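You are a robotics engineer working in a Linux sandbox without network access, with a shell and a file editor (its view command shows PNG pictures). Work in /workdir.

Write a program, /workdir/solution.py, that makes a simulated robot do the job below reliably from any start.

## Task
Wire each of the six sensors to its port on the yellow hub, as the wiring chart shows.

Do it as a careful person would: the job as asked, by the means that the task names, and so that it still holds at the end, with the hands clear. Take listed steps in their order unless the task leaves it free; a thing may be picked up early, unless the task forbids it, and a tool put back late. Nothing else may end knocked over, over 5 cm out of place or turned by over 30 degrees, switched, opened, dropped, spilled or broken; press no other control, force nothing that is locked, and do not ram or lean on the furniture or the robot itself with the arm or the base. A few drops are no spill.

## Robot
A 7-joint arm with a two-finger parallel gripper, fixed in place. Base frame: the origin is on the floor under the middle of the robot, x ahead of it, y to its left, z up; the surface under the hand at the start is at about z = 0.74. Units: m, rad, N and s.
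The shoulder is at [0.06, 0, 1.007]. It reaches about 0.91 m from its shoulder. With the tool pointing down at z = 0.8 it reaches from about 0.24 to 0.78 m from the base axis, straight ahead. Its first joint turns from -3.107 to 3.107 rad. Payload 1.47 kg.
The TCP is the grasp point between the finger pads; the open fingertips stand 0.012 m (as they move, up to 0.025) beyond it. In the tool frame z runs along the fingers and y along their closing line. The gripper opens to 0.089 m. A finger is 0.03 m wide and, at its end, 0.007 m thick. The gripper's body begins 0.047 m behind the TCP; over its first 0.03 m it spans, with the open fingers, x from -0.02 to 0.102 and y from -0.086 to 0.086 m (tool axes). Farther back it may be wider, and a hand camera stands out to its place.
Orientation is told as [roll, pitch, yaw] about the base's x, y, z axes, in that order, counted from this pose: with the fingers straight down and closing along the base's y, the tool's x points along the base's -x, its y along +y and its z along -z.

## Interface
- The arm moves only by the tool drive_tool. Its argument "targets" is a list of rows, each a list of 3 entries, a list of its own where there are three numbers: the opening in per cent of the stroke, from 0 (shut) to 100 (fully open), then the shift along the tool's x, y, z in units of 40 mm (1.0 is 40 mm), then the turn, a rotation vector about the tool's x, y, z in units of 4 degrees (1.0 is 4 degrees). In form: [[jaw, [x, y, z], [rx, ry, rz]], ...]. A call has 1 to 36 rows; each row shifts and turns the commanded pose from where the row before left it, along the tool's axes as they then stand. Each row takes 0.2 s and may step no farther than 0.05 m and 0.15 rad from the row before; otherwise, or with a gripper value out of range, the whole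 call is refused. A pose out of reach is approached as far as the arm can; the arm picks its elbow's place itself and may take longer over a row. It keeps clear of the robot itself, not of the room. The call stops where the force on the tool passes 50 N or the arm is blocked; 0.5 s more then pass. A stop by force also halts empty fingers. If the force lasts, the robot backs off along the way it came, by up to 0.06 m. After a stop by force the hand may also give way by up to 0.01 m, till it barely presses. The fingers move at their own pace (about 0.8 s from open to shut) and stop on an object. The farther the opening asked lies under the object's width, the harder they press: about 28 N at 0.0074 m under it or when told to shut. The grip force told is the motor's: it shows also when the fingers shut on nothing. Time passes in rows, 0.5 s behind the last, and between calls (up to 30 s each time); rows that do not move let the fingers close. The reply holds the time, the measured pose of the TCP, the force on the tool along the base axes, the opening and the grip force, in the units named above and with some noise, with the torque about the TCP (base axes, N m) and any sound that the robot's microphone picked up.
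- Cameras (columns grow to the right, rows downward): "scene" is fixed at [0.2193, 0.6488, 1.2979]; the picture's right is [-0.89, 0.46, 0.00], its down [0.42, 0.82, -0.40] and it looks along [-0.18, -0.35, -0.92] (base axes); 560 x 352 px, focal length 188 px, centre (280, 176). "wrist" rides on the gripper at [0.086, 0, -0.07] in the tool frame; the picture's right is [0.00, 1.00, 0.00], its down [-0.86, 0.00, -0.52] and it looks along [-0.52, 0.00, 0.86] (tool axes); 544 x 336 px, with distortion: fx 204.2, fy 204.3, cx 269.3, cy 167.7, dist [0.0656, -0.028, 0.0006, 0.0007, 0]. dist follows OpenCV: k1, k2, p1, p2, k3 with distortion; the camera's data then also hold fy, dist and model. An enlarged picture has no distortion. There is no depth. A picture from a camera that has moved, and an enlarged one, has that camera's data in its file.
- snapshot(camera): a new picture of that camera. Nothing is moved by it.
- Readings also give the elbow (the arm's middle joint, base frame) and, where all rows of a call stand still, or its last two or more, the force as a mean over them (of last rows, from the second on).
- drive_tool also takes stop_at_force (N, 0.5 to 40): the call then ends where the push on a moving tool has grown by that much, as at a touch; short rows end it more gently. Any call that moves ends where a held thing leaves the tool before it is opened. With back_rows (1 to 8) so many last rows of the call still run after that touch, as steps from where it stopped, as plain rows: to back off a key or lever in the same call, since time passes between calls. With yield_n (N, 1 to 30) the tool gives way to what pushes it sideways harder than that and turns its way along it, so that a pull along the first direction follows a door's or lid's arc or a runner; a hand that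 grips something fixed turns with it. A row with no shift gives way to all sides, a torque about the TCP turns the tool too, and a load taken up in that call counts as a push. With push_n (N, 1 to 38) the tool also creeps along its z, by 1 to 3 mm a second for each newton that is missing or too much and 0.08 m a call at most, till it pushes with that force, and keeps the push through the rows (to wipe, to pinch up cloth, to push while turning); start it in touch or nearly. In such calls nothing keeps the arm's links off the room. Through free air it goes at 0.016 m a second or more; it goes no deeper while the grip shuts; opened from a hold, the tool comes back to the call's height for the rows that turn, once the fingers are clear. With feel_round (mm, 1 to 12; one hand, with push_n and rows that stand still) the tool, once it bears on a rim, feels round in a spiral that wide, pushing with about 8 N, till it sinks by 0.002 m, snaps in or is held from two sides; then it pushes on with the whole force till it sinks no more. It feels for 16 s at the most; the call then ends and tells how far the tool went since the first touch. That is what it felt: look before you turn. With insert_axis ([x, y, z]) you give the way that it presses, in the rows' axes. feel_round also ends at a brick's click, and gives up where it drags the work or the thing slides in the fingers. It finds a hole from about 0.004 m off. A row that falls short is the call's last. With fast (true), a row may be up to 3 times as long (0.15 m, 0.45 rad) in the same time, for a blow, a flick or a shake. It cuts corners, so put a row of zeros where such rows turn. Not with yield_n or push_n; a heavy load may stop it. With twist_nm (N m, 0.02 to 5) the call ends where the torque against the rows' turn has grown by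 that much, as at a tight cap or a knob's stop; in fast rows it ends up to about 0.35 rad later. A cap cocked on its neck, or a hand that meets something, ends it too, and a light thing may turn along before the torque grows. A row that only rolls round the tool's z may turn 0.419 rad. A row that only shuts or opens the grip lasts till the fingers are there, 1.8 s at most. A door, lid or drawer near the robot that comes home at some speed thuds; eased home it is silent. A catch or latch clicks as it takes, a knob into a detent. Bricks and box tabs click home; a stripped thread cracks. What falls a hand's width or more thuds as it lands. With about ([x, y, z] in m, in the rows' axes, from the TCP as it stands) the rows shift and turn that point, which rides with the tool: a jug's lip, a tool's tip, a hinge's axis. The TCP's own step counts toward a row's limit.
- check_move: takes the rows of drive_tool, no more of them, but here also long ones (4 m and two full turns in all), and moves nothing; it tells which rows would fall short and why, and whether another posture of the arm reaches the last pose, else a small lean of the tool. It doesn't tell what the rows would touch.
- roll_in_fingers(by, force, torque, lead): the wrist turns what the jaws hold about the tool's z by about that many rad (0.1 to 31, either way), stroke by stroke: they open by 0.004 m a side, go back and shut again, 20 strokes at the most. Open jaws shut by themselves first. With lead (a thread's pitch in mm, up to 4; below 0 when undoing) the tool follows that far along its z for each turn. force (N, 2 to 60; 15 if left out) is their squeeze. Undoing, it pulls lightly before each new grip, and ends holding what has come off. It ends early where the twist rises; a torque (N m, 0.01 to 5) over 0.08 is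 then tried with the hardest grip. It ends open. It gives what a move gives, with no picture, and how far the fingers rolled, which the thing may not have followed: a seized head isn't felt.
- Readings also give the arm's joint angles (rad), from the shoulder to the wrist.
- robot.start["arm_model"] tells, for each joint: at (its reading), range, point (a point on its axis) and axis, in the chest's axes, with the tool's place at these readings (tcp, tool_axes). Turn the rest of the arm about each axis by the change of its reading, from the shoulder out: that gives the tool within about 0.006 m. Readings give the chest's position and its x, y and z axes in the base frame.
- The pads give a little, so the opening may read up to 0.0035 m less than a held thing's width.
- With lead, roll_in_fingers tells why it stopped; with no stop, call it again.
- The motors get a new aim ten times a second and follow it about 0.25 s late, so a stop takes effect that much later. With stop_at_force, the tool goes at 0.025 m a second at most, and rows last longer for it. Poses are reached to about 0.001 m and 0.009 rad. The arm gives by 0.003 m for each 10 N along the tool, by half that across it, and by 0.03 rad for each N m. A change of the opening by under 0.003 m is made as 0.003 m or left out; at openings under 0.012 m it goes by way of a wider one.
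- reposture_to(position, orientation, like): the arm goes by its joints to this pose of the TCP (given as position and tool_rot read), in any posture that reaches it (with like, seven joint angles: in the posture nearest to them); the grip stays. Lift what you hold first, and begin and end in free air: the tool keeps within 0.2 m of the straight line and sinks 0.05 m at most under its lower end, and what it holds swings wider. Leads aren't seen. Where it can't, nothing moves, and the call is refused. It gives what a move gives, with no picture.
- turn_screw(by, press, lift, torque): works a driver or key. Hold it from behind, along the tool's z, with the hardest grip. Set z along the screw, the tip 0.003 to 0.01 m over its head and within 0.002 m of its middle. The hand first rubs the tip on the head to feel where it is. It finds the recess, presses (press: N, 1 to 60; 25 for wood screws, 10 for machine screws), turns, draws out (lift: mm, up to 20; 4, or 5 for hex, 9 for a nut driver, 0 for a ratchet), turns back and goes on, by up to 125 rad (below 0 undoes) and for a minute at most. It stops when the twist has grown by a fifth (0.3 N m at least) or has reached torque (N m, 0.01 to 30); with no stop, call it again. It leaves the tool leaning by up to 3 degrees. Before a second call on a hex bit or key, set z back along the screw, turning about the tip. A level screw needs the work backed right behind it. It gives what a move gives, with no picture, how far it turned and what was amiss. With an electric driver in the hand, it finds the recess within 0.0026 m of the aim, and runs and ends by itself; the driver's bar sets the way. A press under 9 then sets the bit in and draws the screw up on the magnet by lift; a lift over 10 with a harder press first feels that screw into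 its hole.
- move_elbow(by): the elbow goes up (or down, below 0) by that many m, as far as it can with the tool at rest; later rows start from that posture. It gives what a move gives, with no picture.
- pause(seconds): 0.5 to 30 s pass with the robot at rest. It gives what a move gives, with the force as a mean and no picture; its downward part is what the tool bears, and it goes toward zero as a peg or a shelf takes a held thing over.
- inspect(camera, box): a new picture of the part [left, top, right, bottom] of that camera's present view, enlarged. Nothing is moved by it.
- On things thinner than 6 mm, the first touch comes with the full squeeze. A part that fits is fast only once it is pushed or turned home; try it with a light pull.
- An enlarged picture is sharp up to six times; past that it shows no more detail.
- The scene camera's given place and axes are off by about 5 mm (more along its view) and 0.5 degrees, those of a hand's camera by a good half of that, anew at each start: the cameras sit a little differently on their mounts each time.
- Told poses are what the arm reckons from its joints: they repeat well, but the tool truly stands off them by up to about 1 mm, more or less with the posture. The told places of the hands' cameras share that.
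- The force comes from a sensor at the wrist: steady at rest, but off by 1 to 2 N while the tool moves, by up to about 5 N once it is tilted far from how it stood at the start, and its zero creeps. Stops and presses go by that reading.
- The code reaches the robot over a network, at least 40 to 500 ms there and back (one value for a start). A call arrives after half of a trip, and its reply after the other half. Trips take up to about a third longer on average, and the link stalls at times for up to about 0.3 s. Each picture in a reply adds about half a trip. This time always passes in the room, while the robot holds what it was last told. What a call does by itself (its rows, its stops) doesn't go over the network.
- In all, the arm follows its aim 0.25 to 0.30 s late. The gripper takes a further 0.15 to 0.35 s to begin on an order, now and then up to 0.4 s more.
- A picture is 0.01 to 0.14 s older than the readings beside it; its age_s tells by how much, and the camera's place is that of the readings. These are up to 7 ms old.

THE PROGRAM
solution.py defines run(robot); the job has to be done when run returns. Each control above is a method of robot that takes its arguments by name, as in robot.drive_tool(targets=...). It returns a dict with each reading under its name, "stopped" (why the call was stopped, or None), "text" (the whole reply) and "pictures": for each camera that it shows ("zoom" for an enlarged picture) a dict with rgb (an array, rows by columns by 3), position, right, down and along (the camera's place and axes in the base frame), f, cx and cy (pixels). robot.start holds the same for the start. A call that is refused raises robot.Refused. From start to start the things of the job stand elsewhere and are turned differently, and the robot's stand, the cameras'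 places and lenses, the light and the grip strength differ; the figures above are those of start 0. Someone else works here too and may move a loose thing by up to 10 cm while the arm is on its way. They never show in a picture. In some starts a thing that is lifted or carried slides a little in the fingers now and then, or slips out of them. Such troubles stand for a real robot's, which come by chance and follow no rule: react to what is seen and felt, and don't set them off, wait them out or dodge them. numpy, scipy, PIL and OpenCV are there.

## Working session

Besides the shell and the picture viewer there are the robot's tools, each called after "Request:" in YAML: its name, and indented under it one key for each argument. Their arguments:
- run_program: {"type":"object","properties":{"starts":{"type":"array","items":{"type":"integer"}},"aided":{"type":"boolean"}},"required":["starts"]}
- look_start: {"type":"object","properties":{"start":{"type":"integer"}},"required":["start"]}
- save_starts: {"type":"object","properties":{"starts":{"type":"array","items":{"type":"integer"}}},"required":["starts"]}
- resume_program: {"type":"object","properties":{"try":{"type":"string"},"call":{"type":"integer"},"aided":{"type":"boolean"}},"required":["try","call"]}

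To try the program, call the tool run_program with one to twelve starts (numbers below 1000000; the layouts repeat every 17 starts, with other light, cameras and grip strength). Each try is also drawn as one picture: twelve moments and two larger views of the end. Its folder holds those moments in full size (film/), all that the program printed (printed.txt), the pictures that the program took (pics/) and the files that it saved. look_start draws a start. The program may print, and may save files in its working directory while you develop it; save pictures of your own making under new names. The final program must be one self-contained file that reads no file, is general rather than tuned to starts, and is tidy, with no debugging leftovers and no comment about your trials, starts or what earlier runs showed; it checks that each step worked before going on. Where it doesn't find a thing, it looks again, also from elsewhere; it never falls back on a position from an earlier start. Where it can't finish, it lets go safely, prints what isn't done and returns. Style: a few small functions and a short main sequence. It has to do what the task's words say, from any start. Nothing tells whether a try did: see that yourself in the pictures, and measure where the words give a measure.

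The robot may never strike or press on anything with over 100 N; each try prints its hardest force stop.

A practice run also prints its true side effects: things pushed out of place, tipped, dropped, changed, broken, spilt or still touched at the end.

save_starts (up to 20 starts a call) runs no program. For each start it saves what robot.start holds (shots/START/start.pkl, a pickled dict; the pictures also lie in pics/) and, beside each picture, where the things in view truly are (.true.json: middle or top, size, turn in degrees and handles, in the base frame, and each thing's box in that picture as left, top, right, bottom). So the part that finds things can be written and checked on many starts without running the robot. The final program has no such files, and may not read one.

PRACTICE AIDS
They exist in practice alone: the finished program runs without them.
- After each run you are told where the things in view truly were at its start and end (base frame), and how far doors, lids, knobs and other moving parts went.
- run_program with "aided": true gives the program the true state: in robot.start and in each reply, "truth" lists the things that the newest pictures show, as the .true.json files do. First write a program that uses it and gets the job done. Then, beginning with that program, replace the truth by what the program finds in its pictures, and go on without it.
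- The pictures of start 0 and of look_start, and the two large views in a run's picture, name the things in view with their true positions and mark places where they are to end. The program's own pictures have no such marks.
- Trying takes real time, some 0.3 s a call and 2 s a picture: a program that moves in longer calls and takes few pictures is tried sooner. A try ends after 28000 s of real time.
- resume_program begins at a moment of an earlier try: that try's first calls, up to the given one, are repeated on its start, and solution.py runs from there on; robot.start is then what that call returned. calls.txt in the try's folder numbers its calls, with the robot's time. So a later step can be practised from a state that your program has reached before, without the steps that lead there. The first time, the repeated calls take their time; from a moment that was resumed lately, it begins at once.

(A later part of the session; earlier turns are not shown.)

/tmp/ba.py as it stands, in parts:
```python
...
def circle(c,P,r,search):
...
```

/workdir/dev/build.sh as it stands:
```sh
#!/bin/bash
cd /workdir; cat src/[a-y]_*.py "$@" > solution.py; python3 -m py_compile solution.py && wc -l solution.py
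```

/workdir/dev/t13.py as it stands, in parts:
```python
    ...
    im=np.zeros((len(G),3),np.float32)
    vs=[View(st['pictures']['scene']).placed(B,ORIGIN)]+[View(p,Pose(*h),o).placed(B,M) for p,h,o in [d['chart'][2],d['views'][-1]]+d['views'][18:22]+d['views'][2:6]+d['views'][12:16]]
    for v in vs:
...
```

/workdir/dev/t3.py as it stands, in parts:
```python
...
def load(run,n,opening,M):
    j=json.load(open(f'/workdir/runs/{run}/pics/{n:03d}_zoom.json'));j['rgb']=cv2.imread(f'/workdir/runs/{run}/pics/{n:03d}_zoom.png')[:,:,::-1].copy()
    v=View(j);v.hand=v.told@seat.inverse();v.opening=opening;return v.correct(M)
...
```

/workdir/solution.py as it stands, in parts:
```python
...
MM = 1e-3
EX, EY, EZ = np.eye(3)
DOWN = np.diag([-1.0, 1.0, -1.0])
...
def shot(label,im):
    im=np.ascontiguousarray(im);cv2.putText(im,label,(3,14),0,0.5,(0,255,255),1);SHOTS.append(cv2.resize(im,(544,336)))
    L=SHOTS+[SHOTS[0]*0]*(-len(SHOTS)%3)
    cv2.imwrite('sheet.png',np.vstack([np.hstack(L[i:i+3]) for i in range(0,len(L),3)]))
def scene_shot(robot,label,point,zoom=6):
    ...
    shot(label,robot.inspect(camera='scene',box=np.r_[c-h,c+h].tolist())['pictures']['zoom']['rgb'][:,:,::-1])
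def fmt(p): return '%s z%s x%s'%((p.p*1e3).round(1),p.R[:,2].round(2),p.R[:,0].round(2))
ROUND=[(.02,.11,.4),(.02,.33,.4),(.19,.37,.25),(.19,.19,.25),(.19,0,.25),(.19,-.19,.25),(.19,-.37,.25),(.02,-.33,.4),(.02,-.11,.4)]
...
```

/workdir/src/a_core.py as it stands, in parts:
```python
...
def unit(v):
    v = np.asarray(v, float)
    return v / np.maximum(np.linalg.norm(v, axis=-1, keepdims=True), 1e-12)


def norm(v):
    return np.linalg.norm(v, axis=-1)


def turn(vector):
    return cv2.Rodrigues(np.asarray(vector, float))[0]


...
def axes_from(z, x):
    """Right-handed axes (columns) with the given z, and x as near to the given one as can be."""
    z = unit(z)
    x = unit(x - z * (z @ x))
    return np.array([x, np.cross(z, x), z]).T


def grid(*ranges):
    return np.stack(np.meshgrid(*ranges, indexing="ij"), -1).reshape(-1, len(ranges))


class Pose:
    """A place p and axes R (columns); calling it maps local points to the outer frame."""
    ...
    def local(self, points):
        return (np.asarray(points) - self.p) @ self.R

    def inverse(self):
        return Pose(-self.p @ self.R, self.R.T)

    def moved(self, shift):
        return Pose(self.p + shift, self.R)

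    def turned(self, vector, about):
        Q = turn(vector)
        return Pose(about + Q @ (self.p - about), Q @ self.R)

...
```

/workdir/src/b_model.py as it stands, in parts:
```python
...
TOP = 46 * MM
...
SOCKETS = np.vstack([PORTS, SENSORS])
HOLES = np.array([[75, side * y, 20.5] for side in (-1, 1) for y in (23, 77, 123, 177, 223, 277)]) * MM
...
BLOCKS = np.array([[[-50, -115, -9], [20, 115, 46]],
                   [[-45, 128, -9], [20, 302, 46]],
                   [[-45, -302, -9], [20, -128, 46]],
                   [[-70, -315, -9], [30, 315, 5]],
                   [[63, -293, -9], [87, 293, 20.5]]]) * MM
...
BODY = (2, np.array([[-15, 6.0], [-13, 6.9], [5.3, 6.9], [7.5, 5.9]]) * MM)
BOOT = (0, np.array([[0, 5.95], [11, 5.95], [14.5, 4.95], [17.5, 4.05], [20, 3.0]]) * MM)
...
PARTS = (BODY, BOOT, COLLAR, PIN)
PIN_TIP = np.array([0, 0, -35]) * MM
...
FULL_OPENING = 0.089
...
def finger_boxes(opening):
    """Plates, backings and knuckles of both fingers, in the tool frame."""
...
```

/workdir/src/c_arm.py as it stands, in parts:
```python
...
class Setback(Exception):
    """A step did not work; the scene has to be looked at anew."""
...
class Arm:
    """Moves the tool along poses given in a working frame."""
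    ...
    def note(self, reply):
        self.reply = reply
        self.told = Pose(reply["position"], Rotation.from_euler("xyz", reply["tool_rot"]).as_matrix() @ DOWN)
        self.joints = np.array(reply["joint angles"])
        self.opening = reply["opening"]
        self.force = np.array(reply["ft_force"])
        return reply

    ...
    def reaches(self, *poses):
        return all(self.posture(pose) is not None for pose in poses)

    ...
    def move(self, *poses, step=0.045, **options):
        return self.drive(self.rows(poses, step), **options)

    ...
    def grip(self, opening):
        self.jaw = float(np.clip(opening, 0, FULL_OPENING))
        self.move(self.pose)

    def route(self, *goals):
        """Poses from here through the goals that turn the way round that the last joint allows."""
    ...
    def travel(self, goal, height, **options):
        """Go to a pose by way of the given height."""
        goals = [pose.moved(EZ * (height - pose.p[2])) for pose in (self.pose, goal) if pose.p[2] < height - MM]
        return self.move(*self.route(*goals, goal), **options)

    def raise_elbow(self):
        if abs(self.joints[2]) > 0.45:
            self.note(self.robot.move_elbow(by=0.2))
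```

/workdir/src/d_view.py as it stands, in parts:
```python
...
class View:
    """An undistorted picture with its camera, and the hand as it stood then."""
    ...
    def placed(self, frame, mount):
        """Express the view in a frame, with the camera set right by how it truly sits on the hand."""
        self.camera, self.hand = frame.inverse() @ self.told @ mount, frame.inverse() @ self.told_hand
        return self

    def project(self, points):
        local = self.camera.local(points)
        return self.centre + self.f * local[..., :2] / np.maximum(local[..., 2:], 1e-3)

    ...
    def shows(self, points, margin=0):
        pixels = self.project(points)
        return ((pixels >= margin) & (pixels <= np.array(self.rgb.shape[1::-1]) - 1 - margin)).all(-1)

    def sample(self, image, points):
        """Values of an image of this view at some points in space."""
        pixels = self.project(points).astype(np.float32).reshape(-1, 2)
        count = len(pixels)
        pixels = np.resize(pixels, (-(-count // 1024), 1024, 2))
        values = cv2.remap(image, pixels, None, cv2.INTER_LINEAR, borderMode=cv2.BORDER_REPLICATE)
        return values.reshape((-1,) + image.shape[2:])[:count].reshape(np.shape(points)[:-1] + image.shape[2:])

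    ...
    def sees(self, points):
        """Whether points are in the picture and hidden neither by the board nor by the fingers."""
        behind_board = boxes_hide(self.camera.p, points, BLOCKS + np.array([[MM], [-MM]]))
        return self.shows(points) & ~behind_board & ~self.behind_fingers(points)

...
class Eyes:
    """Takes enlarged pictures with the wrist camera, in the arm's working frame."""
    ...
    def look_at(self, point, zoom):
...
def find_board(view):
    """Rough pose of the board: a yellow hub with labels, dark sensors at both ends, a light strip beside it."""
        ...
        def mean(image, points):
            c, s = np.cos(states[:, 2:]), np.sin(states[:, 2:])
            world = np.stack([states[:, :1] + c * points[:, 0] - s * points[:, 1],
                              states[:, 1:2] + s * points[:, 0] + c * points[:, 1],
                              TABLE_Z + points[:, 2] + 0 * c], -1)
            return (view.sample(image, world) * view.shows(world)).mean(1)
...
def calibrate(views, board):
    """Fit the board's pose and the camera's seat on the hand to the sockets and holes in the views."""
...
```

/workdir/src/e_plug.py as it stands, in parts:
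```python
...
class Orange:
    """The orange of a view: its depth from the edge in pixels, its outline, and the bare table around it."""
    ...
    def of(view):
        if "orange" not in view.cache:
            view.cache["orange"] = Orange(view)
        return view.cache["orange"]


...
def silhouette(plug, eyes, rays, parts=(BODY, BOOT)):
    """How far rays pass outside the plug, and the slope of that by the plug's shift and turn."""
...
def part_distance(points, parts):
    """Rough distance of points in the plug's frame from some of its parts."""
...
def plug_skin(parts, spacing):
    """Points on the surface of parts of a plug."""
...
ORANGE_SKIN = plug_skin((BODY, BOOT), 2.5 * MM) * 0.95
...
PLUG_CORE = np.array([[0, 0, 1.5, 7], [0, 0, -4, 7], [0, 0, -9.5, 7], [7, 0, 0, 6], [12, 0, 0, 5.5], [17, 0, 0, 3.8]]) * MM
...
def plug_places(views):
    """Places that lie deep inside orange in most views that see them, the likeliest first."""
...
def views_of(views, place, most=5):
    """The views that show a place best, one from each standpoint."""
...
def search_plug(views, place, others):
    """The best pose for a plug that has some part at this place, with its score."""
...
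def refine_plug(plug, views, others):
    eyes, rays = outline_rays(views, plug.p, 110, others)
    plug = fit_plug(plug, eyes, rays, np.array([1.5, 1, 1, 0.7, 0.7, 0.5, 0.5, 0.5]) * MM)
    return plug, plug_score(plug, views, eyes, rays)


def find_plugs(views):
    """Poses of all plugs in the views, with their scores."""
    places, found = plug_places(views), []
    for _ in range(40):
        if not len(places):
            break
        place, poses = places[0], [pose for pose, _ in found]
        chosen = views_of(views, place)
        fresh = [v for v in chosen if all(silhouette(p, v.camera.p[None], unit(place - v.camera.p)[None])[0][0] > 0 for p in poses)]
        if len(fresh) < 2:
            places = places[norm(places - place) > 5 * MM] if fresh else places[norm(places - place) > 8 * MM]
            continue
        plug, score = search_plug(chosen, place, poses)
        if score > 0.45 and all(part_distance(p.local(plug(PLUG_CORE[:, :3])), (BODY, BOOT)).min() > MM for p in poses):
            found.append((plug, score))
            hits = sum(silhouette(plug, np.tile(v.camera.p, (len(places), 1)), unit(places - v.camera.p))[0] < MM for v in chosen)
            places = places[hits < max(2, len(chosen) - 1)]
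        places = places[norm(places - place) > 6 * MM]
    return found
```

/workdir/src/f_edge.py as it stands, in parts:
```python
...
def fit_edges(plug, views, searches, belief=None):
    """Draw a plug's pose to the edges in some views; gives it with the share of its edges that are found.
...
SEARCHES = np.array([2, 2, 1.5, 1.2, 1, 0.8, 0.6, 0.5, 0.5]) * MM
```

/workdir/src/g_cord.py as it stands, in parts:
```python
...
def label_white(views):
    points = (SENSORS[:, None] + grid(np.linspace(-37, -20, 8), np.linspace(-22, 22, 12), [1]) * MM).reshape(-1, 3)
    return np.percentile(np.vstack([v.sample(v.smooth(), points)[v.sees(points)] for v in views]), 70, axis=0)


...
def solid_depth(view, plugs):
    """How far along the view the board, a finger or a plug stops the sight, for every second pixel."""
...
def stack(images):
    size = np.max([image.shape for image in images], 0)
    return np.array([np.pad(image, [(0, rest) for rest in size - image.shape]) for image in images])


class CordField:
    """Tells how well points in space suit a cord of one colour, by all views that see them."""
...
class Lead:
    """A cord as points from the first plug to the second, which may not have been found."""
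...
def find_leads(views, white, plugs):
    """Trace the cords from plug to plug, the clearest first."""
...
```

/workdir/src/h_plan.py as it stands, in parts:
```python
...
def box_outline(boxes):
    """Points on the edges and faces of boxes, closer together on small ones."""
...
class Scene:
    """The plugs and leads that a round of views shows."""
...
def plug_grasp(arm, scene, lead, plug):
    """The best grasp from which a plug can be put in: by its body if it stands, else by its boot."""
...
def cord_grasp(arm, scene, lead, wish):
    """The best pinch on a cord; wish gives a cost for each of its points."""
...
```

```bash
cd /workdir; python3 - <<'E'
s=open('src/e_plug.py').read()
s=s.replace('''def find_plugs(views):
    """Poses of all plugs in the views, with their scores."""
    places, found = plug_places(views), []
    for _ in range(40):
        if not len(places):
            break
        place, poses = places[0], [pose for pose, _ in found]
        chosen = views_of(views, place)
        fresh = [v for v in chosen if all(silhouette(p, v.camera.p[None], unit(place - v.camera.p)[None])[0][0] > 0 for p in poses)]
        if len(fresh) < 2:
            places = places[norm(places - place) > 5 * MM] if fresh else places[norm(places - place) > 8 * MM]
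            continue
        plug, score = search_plug(chosen, place, poses)
        if score > 0.45 and all(part_distance(p.local(plug(PLUG_CORE[:, :3])), (BODY, BOOT)).min() > MM for p in poses):
            found.append((plug, score))
            hits = sum(silhouette(plug, np.tile(v.camera.p, (len(places), 1)), unit(places - v.camera.p))[0] < MM for v in chosen)
            places = places[hits < max(2, len(chosen) - 1)]
        places = places[norm(places - place) > 6 * MM]
    return found
''','''def orange_share(plug, views):
    """How much of a plug at this pose shows as orange in the views."""
    skin = plug(ORANGE_SKIN)
    seen = [view.sees(skin) for view in views]
    return sum((s & (v.sample(Orange.of(v).depth, skin) > -1)).sum() for v, s in zip(views, seen)) / (np.sum(seen) + 10)


def unexplained(places, plug, views):
    """The places that do not owe their orange to this plug."""
    near, chosen = norm(places - plug.p) < 0.05, views_of(views, plug.p)
    hits = np.zeros(len(places))
    for view in chosen:
        hits[near] += silhouette(plug, np.tile(view.camera.p, (near.sum(), 1)), unit(places[near] - view.camera.p))[0] < MM
    return places[hits < max(2, len(chosen) - 1)]


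def find_plugs(views, known):
    """Poses of the plugs in the views, other than the known ones."""
    places, found = plug_places(views), list(known)
    for plug in known:
        places = unexplained(places, plug, views)
    for _ in range(50):
        if not len(places):
            break
        place = places[0]
        chosen = views_of(views, place)
        fresh = [v for v in chosen if all(silhouette(p, v.camera.p[None], unit(place - v.camera.p)[None])[0][0] > 0 for p in found)]
        if len(fresh) >= 2:
            plug, score = search_plug(chosen, place, found)
            if score > 0.45 and all(part_distance(p.local(plug(PLUG_CORE[:, :3])), (BODY, BOOT)).min() > MM for p in found):
                found.append(plug)
                places = unexplained(places, plug, views)
        places = places[norm(places - place) > 6 * MM]
    return found[len(known):]
''')
open('src/e_plug.py','w').write(s)
E
cat > src/j_bench.py <<'E'


# ---------------------------------------------------------------- looking at the bench

CLEAR = 0.17
OUTER_ROUND = [(0, 0.11), (0, 0.33), (0.18, 0.37), (0.18, 0.19), (0.18, 0), (0.18, -0.19), (0.18, -0.37), (0, -0.33), (0, -0.11)]
INNER_ROUND = [(-0.13, -0.3), (-0.13, -0.1), (-0.13, 0.1), (-0.13, 0.3)]


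class Bench:
    """The arm and its camera at the board, and what is known of the job."""

    def __init__(self, robot):
        self.robot, self.arm = robot, Arm(robot)
        self.eyes = Eyes(robot, self.arm)
        self.white, self.wiring = None, []
        self.seated = {}

    def stand_at(self, eye, spin=0.0, pitch=0.45, roll=0.0):
        """Bring the camera to a place, or as near to it as the arm reaches."""
        inward = unit((self.arm.frame.inverse().p - eye) * [1, 1, 0])
        for pull, more_spin, more_pitch in grid(np.arange(0, 0.25, 0.025), [0, 0.5, -0.5], [0, 0.2, -0.2]):
            R = turn(EZ * (np.pi + spin + more_spin)) @ DOWN @ turn(EY * (pitch + more_pitch)) @ turn(EX * roll)
            pose = Pose(eye + pull * inward - R @ self.eyes.seat.p, R)
            if self.arm.reaches(pose):
                self.arm.travel(pose, CLEAR)
                return self.arm.raise_elbow()

    def look_round(self, standpoints):
        self.arm.jaw = FULL_OPENING
        if norm(self.arm.pose.p[:2] - standpoints[-1]) < norm(self.arm.pose.p[:2] - standpoints[0]):
            standpoints = standpoints[::-1]
        views = []
        for x, y in standpoints:
            self.stand_at(np.array([x, y, 0.29]))
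            aim = 0.03 if x == 0 else x - 0.02
            views += [self.eyes.look_at([aim, np.clip(y + side, -0.32, 0.32), 0], 1.7) for side in (-0.13, 0.13)]
        return views

    def settle_in(self):
        """Find the board and how the camera sits on the hand; gives the views taken for that."""
        self.arm.frame = find_board(View(self.robot.start["pictures"]["scene"]))[0]
        self.arm.jaw = FULL_OPENING
        self.stand_at(np.array([0.1, 0, 0.38]), pitch=0.3)
        self.arm.frame = find_board(self.eyes.look_at([0.05, 0, 0], 1.05).placed(ORIGIN, ORIGIN))[0]
        views = []
        for side in (-1, 1):
            self.stand_at(np.array([0.06, 0.1 * side, 0.28]), 1.3 * side, -0.1, -0.25 * side)
            views += [self.eyes.look_at([0.03, side * y, 0.03], 2.2) for y in (0.07, -0.06)]
        views += self.look_round(OUTER_ROUND)
        self.arm.frame, self.eyes.mount = calibrate(views, self.arm.frame)
        self.white = label_white(views)
        return views

    def scene_in(self, views):
        known = list(self.seated.values())
        plugs = known + find_plugs(views, known)
        return Scene(views, plugs, find_leads(views, self.white, plugs))
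E
cat > src/k_act.py <<'E'


# ---------------------------------------------------------------- taking hold

def close_looks(bench, hover, target):
    """Two views of a target, the second from the pose above the grasp."""
    arm, views = bench.arm, []
    asides = [hover.moved(side * 0.05 * hover.R[:, 1] + 0.02 * EZ) for side in (1, -1)]
    asides = [pose for pose in asides if arm.reaches(pose)]
    for pose in sorted(asides, key=lambda pose: -pose.p[0])[:1] + [hover]:
        if not arm.travel(pose, 0 if views else CLEAR):
            raise Setback("the hand was stopped on its way")
        views.append(bench.eyes.look_at(target, 3))
    return views


def cord_shift(bench, views, lead, index):
    """How far a piece of cord lies from where it was traced."""
    piece = lead.cord[max(0, index - 3):index + 4]
    frame = axes_from(piece[-1] - piece[0], EZ)
    shifts = grid(np.arange(-6, 6.1, 0.5), np.arange(-6, 6.1, 0.5), [0]) * MM @ frame.T
    field = CordField(views, stack([solid_depth(view, ()) for view in views]), bench.white, lead.colour)
    merit = field((shifts[:, None] + piece).reshape(-1, 3)).reshape(len(shifts), -1).mean(1)
    if merit.max() < 0.1:
        raise Setback("the cord is not where it was")
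    good = merit > merit.max() - 0.1
    return shifts[good][norm(shifts[good]).argmin()]


def take(bench, scene, lead, grasp):
    """Look closely, go down and close on a plug or a cord; gives its pose in the hand."""
    arm, hand = bench.arm, grasp.hand
    arm.jaw = grasp.opening
    target = lead.cord[grasp.index] if grasp.plug is None else grasp.plug([0, 0, -0.008])
    views = close_looks(bench, hand.moved(-0.06 * hand.R[:, 2]), target)
    if grasp.plug is None:
        shift = cord_shift(bench, views, lead, grasp.index)
        thing, hand = Pose(target + shift, hand.R), hand.moved(shift)
    else:
        thing = refine_plug(grasp.plug, views, [p for p in scene.plugs if p is not grasp.plug])[0]
        if orange_share(thing, views) < 0.55 or norm(thing.p - grasp.plug.p) > 6 * MM:
            raise Setback("the plug is not where it was")
        yaw = np.cross(grasp.plug.R[:, 0], thing.R[:, 0]) @ hand.R[:, 2]
        hand = hand.turned(hand.R[:, 2] * yaw, grasp.plug.p).moved(thing.p - grasp.plug.p)
    lowest = hand(box_outline(finger_boxes(grasp.opening)))[:, 2].min()
    hand = hand.moved(EZ * max(0, 0.4 * MM - lowest))
    if not arm.move(hand.moved(-0.05 * hand.R[:, 2]), hand, stop_at_force=6):
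        if hand.local(arm.pose.p)[2] < -2.5 * MM:
            raise Setback("the fingers met something")
    arm.grip(0)
    if abs(arm.opening - grasp.width) > 2.5 * MM:
        raise Setback("the fingers did not close on the thing")
    return arm.pose.inverse() @ thing


def carry(arm, *goals, limit=7):
    """Move what is held through some poses, stopping if its cord pulls."""
    width = arm.opening
    done = arm.move(*arm.route(*goals), stop_at_force=limit)
    if arm.opening < width - 2.5 * MM:
        raise Setback("the thing slipped out")
    if not done:
        raise Setback("the cord caught")


def let_go(arm, opening):
    arm.grip(opening)
    arm.shift(-0.06 * arm.pose.R[:, 2])


# ---------------------------------------------------------------- turning a plug pin down

RAIL_WALL = (20 * MM, TOP)
PIN_BALL, PIN_RADIUS = 32.5 * MM, 2.7 * MM


def held_roll(held):
    """How far a held plug's pin is turned about the boot, away from along the fingers."""
    return np.arctan2(held.R[2, 1], -held.R[2, 2])


def roll_path(held, y):
    """Poses of the hand and the plug that turn the pin down against the rail's wall."""
    wall, top = RAIL_WALL
    roll = held_roll(held)
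    start = max(0.45, np.pi / 2 - abs(roll))
    lean = start - np.pi / 2 + abs(roll)
    side = np.sign(roll)

    def plug_at(rise, slope):
        height = top - np.interp(rise, [0.45, 1.0], [11, 4.5]) * MM
        place = [wall + PIN_RADIUS + PIN_BALL * np.cos(rise), y, height + PIN_BALL * np.sin(rise)]
        return Pose(place, axes_from([np.cos(slope), 0, np.sin(slope)], side * EY))

    shares = np.linspace(0, 1, 9)
    rises = start + (np.pi / 2 - start) * shares
    return ([plug_at(rise, start - lean * share) @ held.inverse() for rise, share in zip(rises, shares)],
            [plug_at(rise, rise) for rise in rises])


def roll_upright(bench, held, y):
    """Roll the held plug in the fingers till its pin points down; gives its new pose in the hand."""
    arm, (hands, plugs) = bench.arm, roll_path(held, y)
    ready = hands[0].moved(5 * MM * EX)
    carry(arm, ready.moved(0.05 * EZ), ready)
    if not arm.move(*hands, stop_at_force=14):
        arm.shift([0.008, 0, 0.01])
        raise Setback("the plug did not turn")
    held = arm.pose.inverse() @ plugs[-1]
    arm.shift([0.004, 0, 0.01])
    return held


# ---------------------------------------------------------------- putting a plug in

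def measure_held(bench, held, by_boot):
    """The pose of the held plug in the hand, from a close view."""
    hand = bench.arm.pose
    view = bench.eyes.look_at((hand @ held)([0, 0, -0.012]), 4)
    guess, fits = hand @ held, []
    belief = guess, hand.R, [0.002, 0.0005, 0.002, 0.3 if by_boot else 0.05, 0.3, 0.03]
    for roll, pitch in grid([0, -0.2, 0.2] if by_boot else [0], [0, -0.2, 0.2]):
        fits.append(fit_edges(guess.turned(hand.R @ [roll, pitch, 0], guess.p), [view], SEARCHES, belief))
    plug, found = max(fits, key=lambda fit: fit[1])
    if found < 0.55:
        raise Setback("the plug is not seen in the hand")
    return hand.inverse() @ plug


def plug_over(socket, heading, gap):
    """An upright plug with its pin's tip so far above a socket; at heading 0 its boot points at the robot."""
    return Pose(SOCKETS[socket] - PIN_TIP + gap * EZ, turn(EZ * (np.pi + heading)))


def push_in(bench, held, socket, heading, by_boot):
    """Line the held plug up with a socket and push it home."""
    arm = bench.arm
    for gap in (10 * MM, 4 * MM, 4 * MM):
        goal = plug_over(socket, heading, gap) @ held.inverse()
        carry(arm, goal)
        before, held = held, measure_held(bench, held, by_boot)
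        if norm(before(PIN_TIP) - held(PIN_TIP)) < 1.5 * MM and gap < 5 * MM:
            break
    arm.move(plug_over(socket, heading, 3 * MM) @ held.inverse())
    arm.move(plug_over(socket, heading, -22 * MM) @ held.inverse(), step=2 * MM, stop_at_force=24)
    if "snap" not in arm.reply["text"]:
        raise Setback("the plug did not click in")
    arm.shift(EZ * arm.force[2] * 0.4 * MM)
    bench.seated[socket] = plug_over(socket, heading, -9 * MM)
E
cat > dev/util.py <<'E'


import pickle, time, os
np.set_printoptions(precision=4,suppress=True,linewidth=170)
P=lambda q:(q.p,q.R)
def pack(v): return (dict(rgb=v.rgb,f=v.f,cx=v.centre[0],cy=v.centre[1],position=v.told.p,right=v.told.R[:,0],down=v.told.R[:,1],along=v.told.R[:,2]),P(v.told_hand),v.opening)
def fmt(p): return '%s z%s x%s'%((p.p*1e3).round(1),p.R[:,2].round(2),p.R[:,0].round(2))
class Counted:
    def __init__(s,robot,n=0,start=None): s.r=robot;s.n=n;s.start=start or robot.start;s.t=0;s.Refused=robot.Refused
    def __getattr__(s,k):
        f=getattr(s.r,k)
        def g(**kw):
            s.n+=1;r=f(**kw);s.t=r.get('t',s.t)
            if r.get('stopped') or 'heard' in r['text']: LOG('   call',s.n,k,r.get('stopped'),[l for l in r['text'].split('\n') if 'heard' in l],np.round(r['ft_force'],1),'open %.4f'%r['opening'])
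            return r
        return g
def LOG(*a):
    with open('log.txt','a') as f: print(*a,file=f)
def save(bench,scene=None):
    d=dict(start=bench.robot.start,frame=P(bench.arm.frame),mount=P(bench.eyes.mount),white=bench.white,wiring=bench.wiring,seated={k:P(v) for k,v in bench.seated.items()},jaw=bench.arm.jaw)
    if scene is not None:
        d.update(views=[pack(v) for v in scene.views],plugs=[P(p) for p in scene.plugs],leads=[(l.colour,[scene.plugs.index(p) for p in l.plugs],l.cord,l.clarity) for l in scene.leads])
        cv2.imwrite('sk%04d.png'%bench.robot.n,sketch(scene.leads,scene.plugs))
    pickle.dump(d,open('st%04d.pkl'%bench.robot.n,'wb'));LOG('saved',bench.robot.n,'t=%.0f'%bench.robot.t)
def restore(robot,run,n):
    d=pickle.load(open('/workdir/runs/%s/st%04d.pkl'%(run,n),'rb'))
    bench=Bench(Counted(robot,n,d['start']) if robot else type('R',(),dict(start=d['start'])))
    bench.arm.frame,bench.eyes.mount,bench.white,bench.wiring=Pose(*d['frame']),Pose(*d['mount']),d['white'],d['wiring']
    bench.seated={k:Pose(*v) for k,v in d['seated'].items()}
    if robot: bench.arm.note(robot.start)
    bench.arm.jaw=d['jaw'];scene=None
    if 'views' in d:
        plugs=[next((q for q in bench.seated.values() if norm(q.p-p[0])<1e-9),Pose(*p)) for p in d['plugs']]
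        scene=Scene([View(p,Pose(*h),o).placed(bench.arm.frame,bench.eyes.mount) for p,h,o in d['views']],plugs,[Lead(c,[plugs[i] for i in I],cord,cl) for c,I,cord,cl in d['leads']])
    return bench,scene
def draw(view,plugs=(),cords=(),scale=1.0,pts=None):
    im=cv2.resize(view.rgb[:,:,::-1],None,fx=scale,fy=scale,interpolation=cv2.INTER_CUBIC)
    F=lambda P:np.round(((view.project(P)+.5)*scale-.5)*16).astype(np.int32)
    for k,p in enumerate(plugs):
        if not view.shows(p.p,-200): continue
        for part in PARTS: cv2.polylines(im,[cv2.convexHull(F(p(plug_skin((part,),0.001))))],True,(0,255,0),1,cv2.LINE_AA,4)
    for c in cords: cv2.polylines(im,[F(c)],False,(255,255,0),1,cv2.LINE_AA,4)
    if pts is not None:
        for q in F(pts): cv2.circle(im,tuple(q.tolist()),16,(255,0,255),-1,cv2.LINE_AA,4)
    return im
PAL=[(0,220,255),(255,255,255),(0,0,0),(0,200,0),(0,0,220),(200,0,160)]
def sketch(leads,plugs,w=900,h=560):
    im=np.full((h,w,3),(150,120,100),np.uint8)
    F=lambda Q:np.c_[w/2-Q[:,1]*1000,280-Q[:,0]*1000].round().astype(np.int32)
    for lo,hi in BLOCKS[[3,0,1,2,4]]:
        a,b=F(np.array([lo,hi]));cv2.rectangle(im,a.tolist(),b.tolist(),(110,110,110) if hi[2]>.01 else (170,170,170),-1)
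    for q in F(np.vstack([SOCKETS,HOLES])): cv2.circle(im,q.tolist(),6,(190,190,190),1)
    for p in plugs:
        for part in PARTS[::-1]: cv2.fillConvexPoly(im,cv2.convexHull(F(p(plug_skin((part,),.002)))),(0,130,255) if part is BODY or part is BOOT else (220,220,220))
    seg=sorted(((l.cord[k][2],k,l) for l in leads for k in range(len(l.cord)-1)),key=lambda t:t[0])
    for z,k,l in seg:
        a,b=F(l.cord[k:k+2]);cv2.line(im,a.tolist(),b.tolist(),PAL[l.colour],int(2+z/.025) if l.clarity[k]>.05 else 1)
    return im
SHOTS=[]
def shot(label,im):
    im=np.ascontiguousarray(cv2.resize(im,(480,300),interpolation=cv2.INTER_AREA));cv2.putText(im,label,(3,14),0,0.5,(0,255,255),1);SHOTS.append(im)
    L=SHOTS+[SHOTS[0]*0]*(-len(SHOTS)%4)
    cv2.imwrite('sheet.png',np.vstack([np.hstack(L[i:i+4]) for i in range(0,len(L),4)]))
def scene_shot(bench,label,point=None,zoom=3):
    v=View(bench.robot.start['pictures']['scene']).placed(bench.arm.frame,ORIGIN)
    c=v.project(bench.arm.pose.p if point is None else point);h=np.array([280,176])/zoom;c=np.clip(c,h,np.array([560,352])-h)
    shot(label,bench.robot.inspect(camera='scene',box=np.r_[c-h,c+h].tolist())['pictures']['zoom']['rgb'][:,:,::-1])
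def wrist_shot(bench,label,point,zoom=1.05,plugs=()):
    shot(label,draw(bench.eyes.look_at(point,zoom),plugs))
E
cat > dev/e10.py <<'E'
def run(robot):
    t0=time.time();bench=Bench(Counted(robot));views=bench.settle_in();t1=time.time()
    bench.stand_at(np.array([.02,0,.45]),0,1.45)
    C=[bench.eyes.look_at([.35,0,.27],z) for z in(1.05,1.6)];pickle.dump([pack(v) for v in C],open('chart.pkl','wb'))
    bench.stand_at(np.array([0,0,.29]))
    scene=bench.scene_in(views);save(bench,scene)
    print(bench.robot.n,'%.0f %.0f %.0f'%(bench.robot.t,t1-t0,time.time()-t1),len(scene.plugs),' '.join('%s%d:%.2f'%(COLOURS[l.colour][0],len(l.plugs),l.clarity.mean()) for l in scene.leads))
E
dev/build.sh dev/util.py dev/e10.py
```

```text
1419 solution.py
```

Request:
run_program:
  starts: [3,5]

```text
start 3: the program ran to its end; ended at 56 s after 44 calls; force stops 0; side effects: none; picture: runs/015_start3/film.png
truly, at the start (base frame, m): yellow sensor lead middle [0.324, 0.601, 0.762]; orange sensor plug middle [0.35, 0.691, 0.747], turned 92.0 degrees; orange sensor plug middle [0.215, 0.637, 0.747], turned 91.0 degrees; white sensor lead middle [0.43, 0.569, 0.759]; orange sensor plug middle [0.376, 0.53, 0.749], turned 61.0 degrees; orange sensor plug middle [0.466, 0.498, 0.765], turned -45.0 degrees; black sensor lead middle [0.436, 0.439, 0.814]; orange sensor plug middle [0.415, 0.495, 0.748], turned 64.0 degrees; orange sensor plug middle [0.47, 0.447, 0.749], turned 43.0 degrees; green sensor lead middle [0.697, 0.461, 0.755]; orange sensor plug middle [0.65, 0.431, 0.747], turned 11.0 degrees; orange sensor plug middle [0.674, 0.38, 0.752], turned 59.0 degrees; red sensor lead middle [0.778, 0.346, 0.744]; orange sensor plug middle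 [0.729, 0.341, 0.747], turned -148.0 degrees; orange sensor plug middle [0.751, 0.296, 0.746], turned -169.0 degrees; purple sensor lead middle [0.689, 0.321, 0.759]
truly, at the end (base frame, m): yellow sensor lead middle [0.324, 0.601, 0.762]; orange sensor plug middle [0.35, 0.691, 0.747], turned 92.0 degrees; orange sensor plug middle [0.215, 0.637, 0.747], turned 91.0 degrees; white sensor lead middle [0.43, 0.569, 0.759]; orange sensor plug middle [0.376, 0.53, 0.749], turned 61.0 degrees; orange sensor plug middle [0.466, 0.498, 0.765], turned -45.0 degrees; black sensor lead middle [0.436, 0.439, 0.814]; orange sensor plug middle [0.415, 0.495, 0.748], turned 64.0 degrees; orange sensor plug middle [0.47, 0.447, 0.749], turned 43.0 degrees; green sensor lead middle [0.697, 0.461, 0.755]; orange sensor plug middle [0.65, 0.431, 0.747], turned 11.0 degrees; orange sensor plug middle [0.674, 0.38, 0.752], turned 59.0 degrees; red sensor lead middle [0.778, 0.346, 0.744]; orange sensor plug middle [0.729, 0.341, 0.747], turned -148.0 degrees; orange sensor plug middle [0.751, 0.296, 0.746], turned -169.0 degrees; purple sensor lead middle [0.689, 0.321, 0.759]
44 56 40 13 12 p2:0.88 g2:0.83 r2:0.80 y2:0.76 w2:0.67 b2:0.51

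start 5: the program ran to its end; ended at 56 s after 46 calls; force stops 0; side effects: none; picture: runs/015_start5/film.png
truly, at the start (base frame, m): yellow sensor lead middle [0.692, 0.275, 0.765]; orange sensor plug middle [0.759, 0.289, 0.746], turned 14.0 degrees; orange sensor plug middle [0.611, 0.284, 0.747], turned -168.0 degrees; white sensor lead middle [0.798, 0.102, 0.764]; orange sensor plug middle [0.755, 0.101, 0.747], turned 16.0 degrees; orange sensor plug middle [0.74, 0.037, 0.746], turned 104.0 degrees; black sensor lead middle [0.615, 0.02, 0.778]; orange sensor plug middle [0.639, -0.077, 0.762], turned 155.0 degrees; orange sensor plug middle [0.644, 0.183, 0.752], turned -125.0 degrees; green sensor lead middle [0.767, -0.101, 0.754]; orange sensor plug middle [0.681, -0.073, 0.765], turned -90.0 degrees; orange sensor plug middle [0.681, -0.127, 0.765], turned -90.0 degrees; red sensor lead middle [0.649, -0.138, 0.755]; orange sensor plug middle [0.642, -0.236, 0.757], turned 179.0 degrees; orange sensor plug middle [0.64, 0.006, 0.749], turned 18.0 degrees; purple sensor lead middle [0.645, -0.329, 0.772]
truly, at the end (base frame, m): yellow sensor lead middle [0.692, 0.275, 0.765]; orange sensor plug middle [0.759, 0.289, 0.746], turned 14.0 degrees; orange sensor plug middle [0.611, 0.284, 0.747], turned -168.0 degrees; white sensor lead middle [0.798, 0.102, 0.764]; orange sensor plug middle [0.755, 0.101, 0.747], turned 16.0 degrees; orange sensor plug middle [0.74, 0.037, 0.746], turned 104.0 degrees; black sensor lead middle [0.615, 0.02, 0.778]; orange sensor plug middle [0.639, -0.077, 0.762], turned 155.0 degrees; orange sensor plug middle [0.644, 0.183, 0.752], turned -125.0 degrees; green sensor lead middle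 [0.767, -0.101, 0.754]; orange sensor plug middle [0.681, -0.073, 0.765], turned -90.0 degrees; orange sensor plug middle [0.681, -0.127, 0.765], turned -90.0 degrees; red sensor lead middle [0.649, -0.138, 0.755]; orange sensor plug middle [0.642, -0.236, 0.757], turned 179.0 degrees; orange sensor plug middle [0.64, 0.006, 0.749], turned 18.0 degrees; purple sensor lead middle [0.645, -0.329, 0.772]
46 56 41 13 12 g2:0.87 p2:0.81 r2:0.84 w2:0.76 y2:0.78 b2:0.73
```

```bash
cd /workdir; tail -3 runs/015_start3/calls.txt | cut -c1-200; cat > dev/e11.py <<'E'
def run(robot):
    three=robot.start['position'][1]>0.15
    bench,scene=restore(robot,*(('015_start3',44) if three else ('015_start5',46)));arm=bench.arm
    L={COLOURS[l.colour]:l for l in scene.leads}
    try:
      if three:
        lead=L['black'];g=cord_grasp(arm,scene,lead,np.abs(np.arange(len(lead.cord))-32)*.03);T=max(g.index,len(lead.cord)-g.index)*.005+.04
      else:
        lead=L['green'];g=plug_grasp(arm,scene,lead,lead.plugs[0]);T=.36
      print(g.cost,g.index,fmt(g.hand))
      held=take(bench,scene,lead,g);print('open',arm.opening,arm.force);scene_shot(bench,'taken')
      carry(arm,arm.pose.moved(EZ*.1));scene_shot(bench,'up');print(arm.force)
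      y=arm.pose.p[1]
      carry(arm,Pose([0,y,T+.07],arm.pose.R));scene_shot(bench,'apex',arm.pose.p-EZ*.15,2);print(arm.force);wrist_shot(bench,'apex',arm.pose.p-EZ*.15)
      R=turn(EZ*np.pi/2)@DOWN
      arm.move(*arm.route(Pose([-.19,y,T+.07],R)));scene_shot(bench,'over',arm.pose.p-EZ*.15,2)
      end=Pose([-.19,y-T-.02,.04],R)
      arm.move(*arm.route(Pose([-.19,y,T*.8],R),Pose([-.19,y-.6*T,T*.65],R)),step=.025);scene_shot(bench,'mid',arm.pose.p-EZ*.1,2)
      arm.move(*arm.route(end),step=.025);scene_shot(bench,'end',end.p+EY*.1,2)
      let_go(arm,.03);arm.jaw=FULL_OPENING
      bench.stand_at(np.array([-.16,y-.15,.29]));wrist_shot(bench,'after',[-.19,y-.15,0],1.3)
    except Setback as e:
      print('setback',e,arm.force,fmt(arm.pose));scene_shot(bench,'fail');wrist_shot(bench,'fail',arm.pose.p)
    print(bench.robot.t)
E
dev/build.sh dev/util.py dev/e11.py
```

```text
42 51.7 s inspect
43 54.4 s drive_tool
44 55.5 s move_elbow
1436 solution.py
```

Request:
resume_program:
  try: "015_start3"
  call: 44

```text
start 3: the program ran to its end; ended at 101 s after 23 calls; force stops 0; side effects: none; picture: runs/016_start3/film.png
truly, at the start (base frame, m): yellow sensor lead middle [0.324, 0.601, 0.762]; orange sensor plug middle [0.35, 0.691, 0.747], turned 92.0 degrees; orange sensor plug middle [0.215, 0.637, 0.747], turned 91.0 degrees; white sensor lead middle [0.43, 0.569, 0.759]; orange sensor plug middle [0.376, 0.53, 0.749], turned 61.0 degrees; orange sensor plug middle [0.466, 0.498, 0.765], turned -45.0 degrees; black sensor lead middle [0.436, 0.439, 0.814]; orange sensor plug middle [0.415, 0.495, 0.748], turned 64.0 degrees; orange sensor plug middle [0.47, 0.447, 0.749], turned 43.0 degrees; green sensor lead middle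 [0.697, 0.461, 0.755]; orange sensor plug middle [0.65, 0.431, 0.747], turned 11.0 degrees; orange sensor plug middle [0.674, 0.38, 0.752], turned 59.0 degrees; red sensor lead middle [0.778, 0.346, 0.744]; orange sensor plug middle [0.729, 0.341, 0.747], turned -148.0 degrees; orange sensor plug middle [0.751, 0.296, 0.746], turned -169.0 degrees; purple sensor lead middle [0.689, 0.321, 0.759]
truly, at the end (base frame, m): yellow sensor lead middle [0.324, 0.601, 0.762]; orange sensor plug middle [0.35, 0.691, 0.747], turned 92.0 degrees; orange sensor plug middle [0.215, 0.637, 0.747], turned 91.0 degrees; white sensor lead middle [0.43, 0.569, 0.759]; orange sensor plug middle [0.376, 0.53, 0.749], turned 61.0 degrees; orange sensor plug middle [0.466, 0.498, 0.765], turned -45.0 degrees; black sensor lead middle [0.407, 0.159, 0.758]; orange sensor plug middle [0.327, 0.165, 0.748], turned -55.0 degrees; orange sensor plug middle [0.341, 0.201, 0.748], turned -41.0 degrees; green sensor lead middle [0.697, 0.461, 0.755]; orange sensor plug middle [0.65, 0.431, 0.747], turned 11.0 degrees; orange sensor plug middle [0.674, 0.38, 0.752], turned 59.0 degrees; red sensor lead middle [0.778, 0.346, 0.744]; orange sensor plug middle [0.729, 0.341, 0.747], turned -148.0 degrees; purple sensor lead middle [0.689, 0.321, 0.759]; orange sensor plug middle [0.544, 0.367, 0.751], turned -135.0 degrees
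0.40088067278154654 32 [  1.8  93.4 160.4] z[ 0.  0. -1.] x[-1.    0.08  0.  ]
open 0.0029 [-0.2  0.  -0.1]
[-0.2 -0.2 -0.8]
[-0.3  0.1 -0.9]
100.5
```

Request:
resume_program:
  try: "015_start5"
  call: 46

```text
start 5: the program ran to its end; ended at 109 s after 23 calls; force stops 0; side effects: none; picture: runs/017_start5/film.png
truly, at the start (base frame, m): yellow sensor lead middle [0.692, 0.275, 0.765]; orange sensor plug middle [0.759, 0.289, 0.746], turned 14.0 degrees; orange sensor plug middle [0.611, 0.284, 0.747], turned -168.0 degrees; white sensor lead middle [0.798, 0.102, 0.764]; orange sensor plug middle [0.755, 0.101, 0.747], turned 16.0 degrees; orange sensor plug middle [0.74, 0.037, 0.746], turned 104.0 degrees; black sensor lead middle [0.615, 0.02, 0.778]; orange sensor plug middle [0.639, -0.077, 0.762], turned 155.0 degrees; orange sensor plug middle [0.644, 0.183, 0.752], turned -125.0 degrees; green sensor lead middle [0.767, -0.101, 0.754]; orange sensor plug middle [0.681, -0.073, 0.765], turned -90.0 degrees; orange sensor plug middle [0.681, -0.127, 0.765], turned -90.0 degrees; red sensor lead middle [0.649, -0.138, 0.755]; orange sensor plug middle [0.642, -0.236, 0.757], turned 179.0 degrees; orange sensor plug middle [0.64, 0.006, 0.749], turned 18.0 degrees; purple sensor lead middle [0.645, -0.329, 0.772]
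truly, at the end (base frame, m): yellow sensor lead middle [0.692, 0.275, 0.765]; white sensor lead middle [0.798, 0.102, 0.764]; orange sensor plug middle [0.755, 0.101, 0.747], turned 16.0 degrees; orange sensor plug middle [0.74, 0.037, 0.746], turned 104.0 degrees; black sensor lead middle [0.615, 0.02, 0.779]; orange sensor plug middle [0.639, -0.077, 0.762], turned 154.0 degrees; orange sensor plug middle [0.643, 0.183, 0.752], turned 11.0 degrees; green sensor lead middle [0.392, -0.285, 0.754]; orange sensor plug middle [0.426, -0.426, 0.747], turned 100.0 degrees; orange sensor plug middle [0.433, -0.143, 0.747], turned -104.0 degrees; red sensor lead middle [0.649, -0.138, 0.755]; orange sensor plug middle [0.642, -0.236, 0.757], turned 179.0 degrees; orange sensor plug middle [0.64, 0.006, 0.749], turned 18.0 degrees; purple sensor lead middle [0.645, -0.329, 0.772]; orange sensor plug middle [0.711, -0.394, 0.746], turned 69.0 degrees; orange sensor plug middle [0.642, -0.366, 0.746], turned 160.0 degrees
0.1633301449840755 None [ 71.9 -22.7  51.2] z[ 0.21 -0.03 -0.98] x[-0.98 -0.03 -0.21]
open 0.0141 [0.  0.6 0.3]
[ 0.3  0.5 -0.4]
[ 0.   0.5 -0.6]
108.2
```

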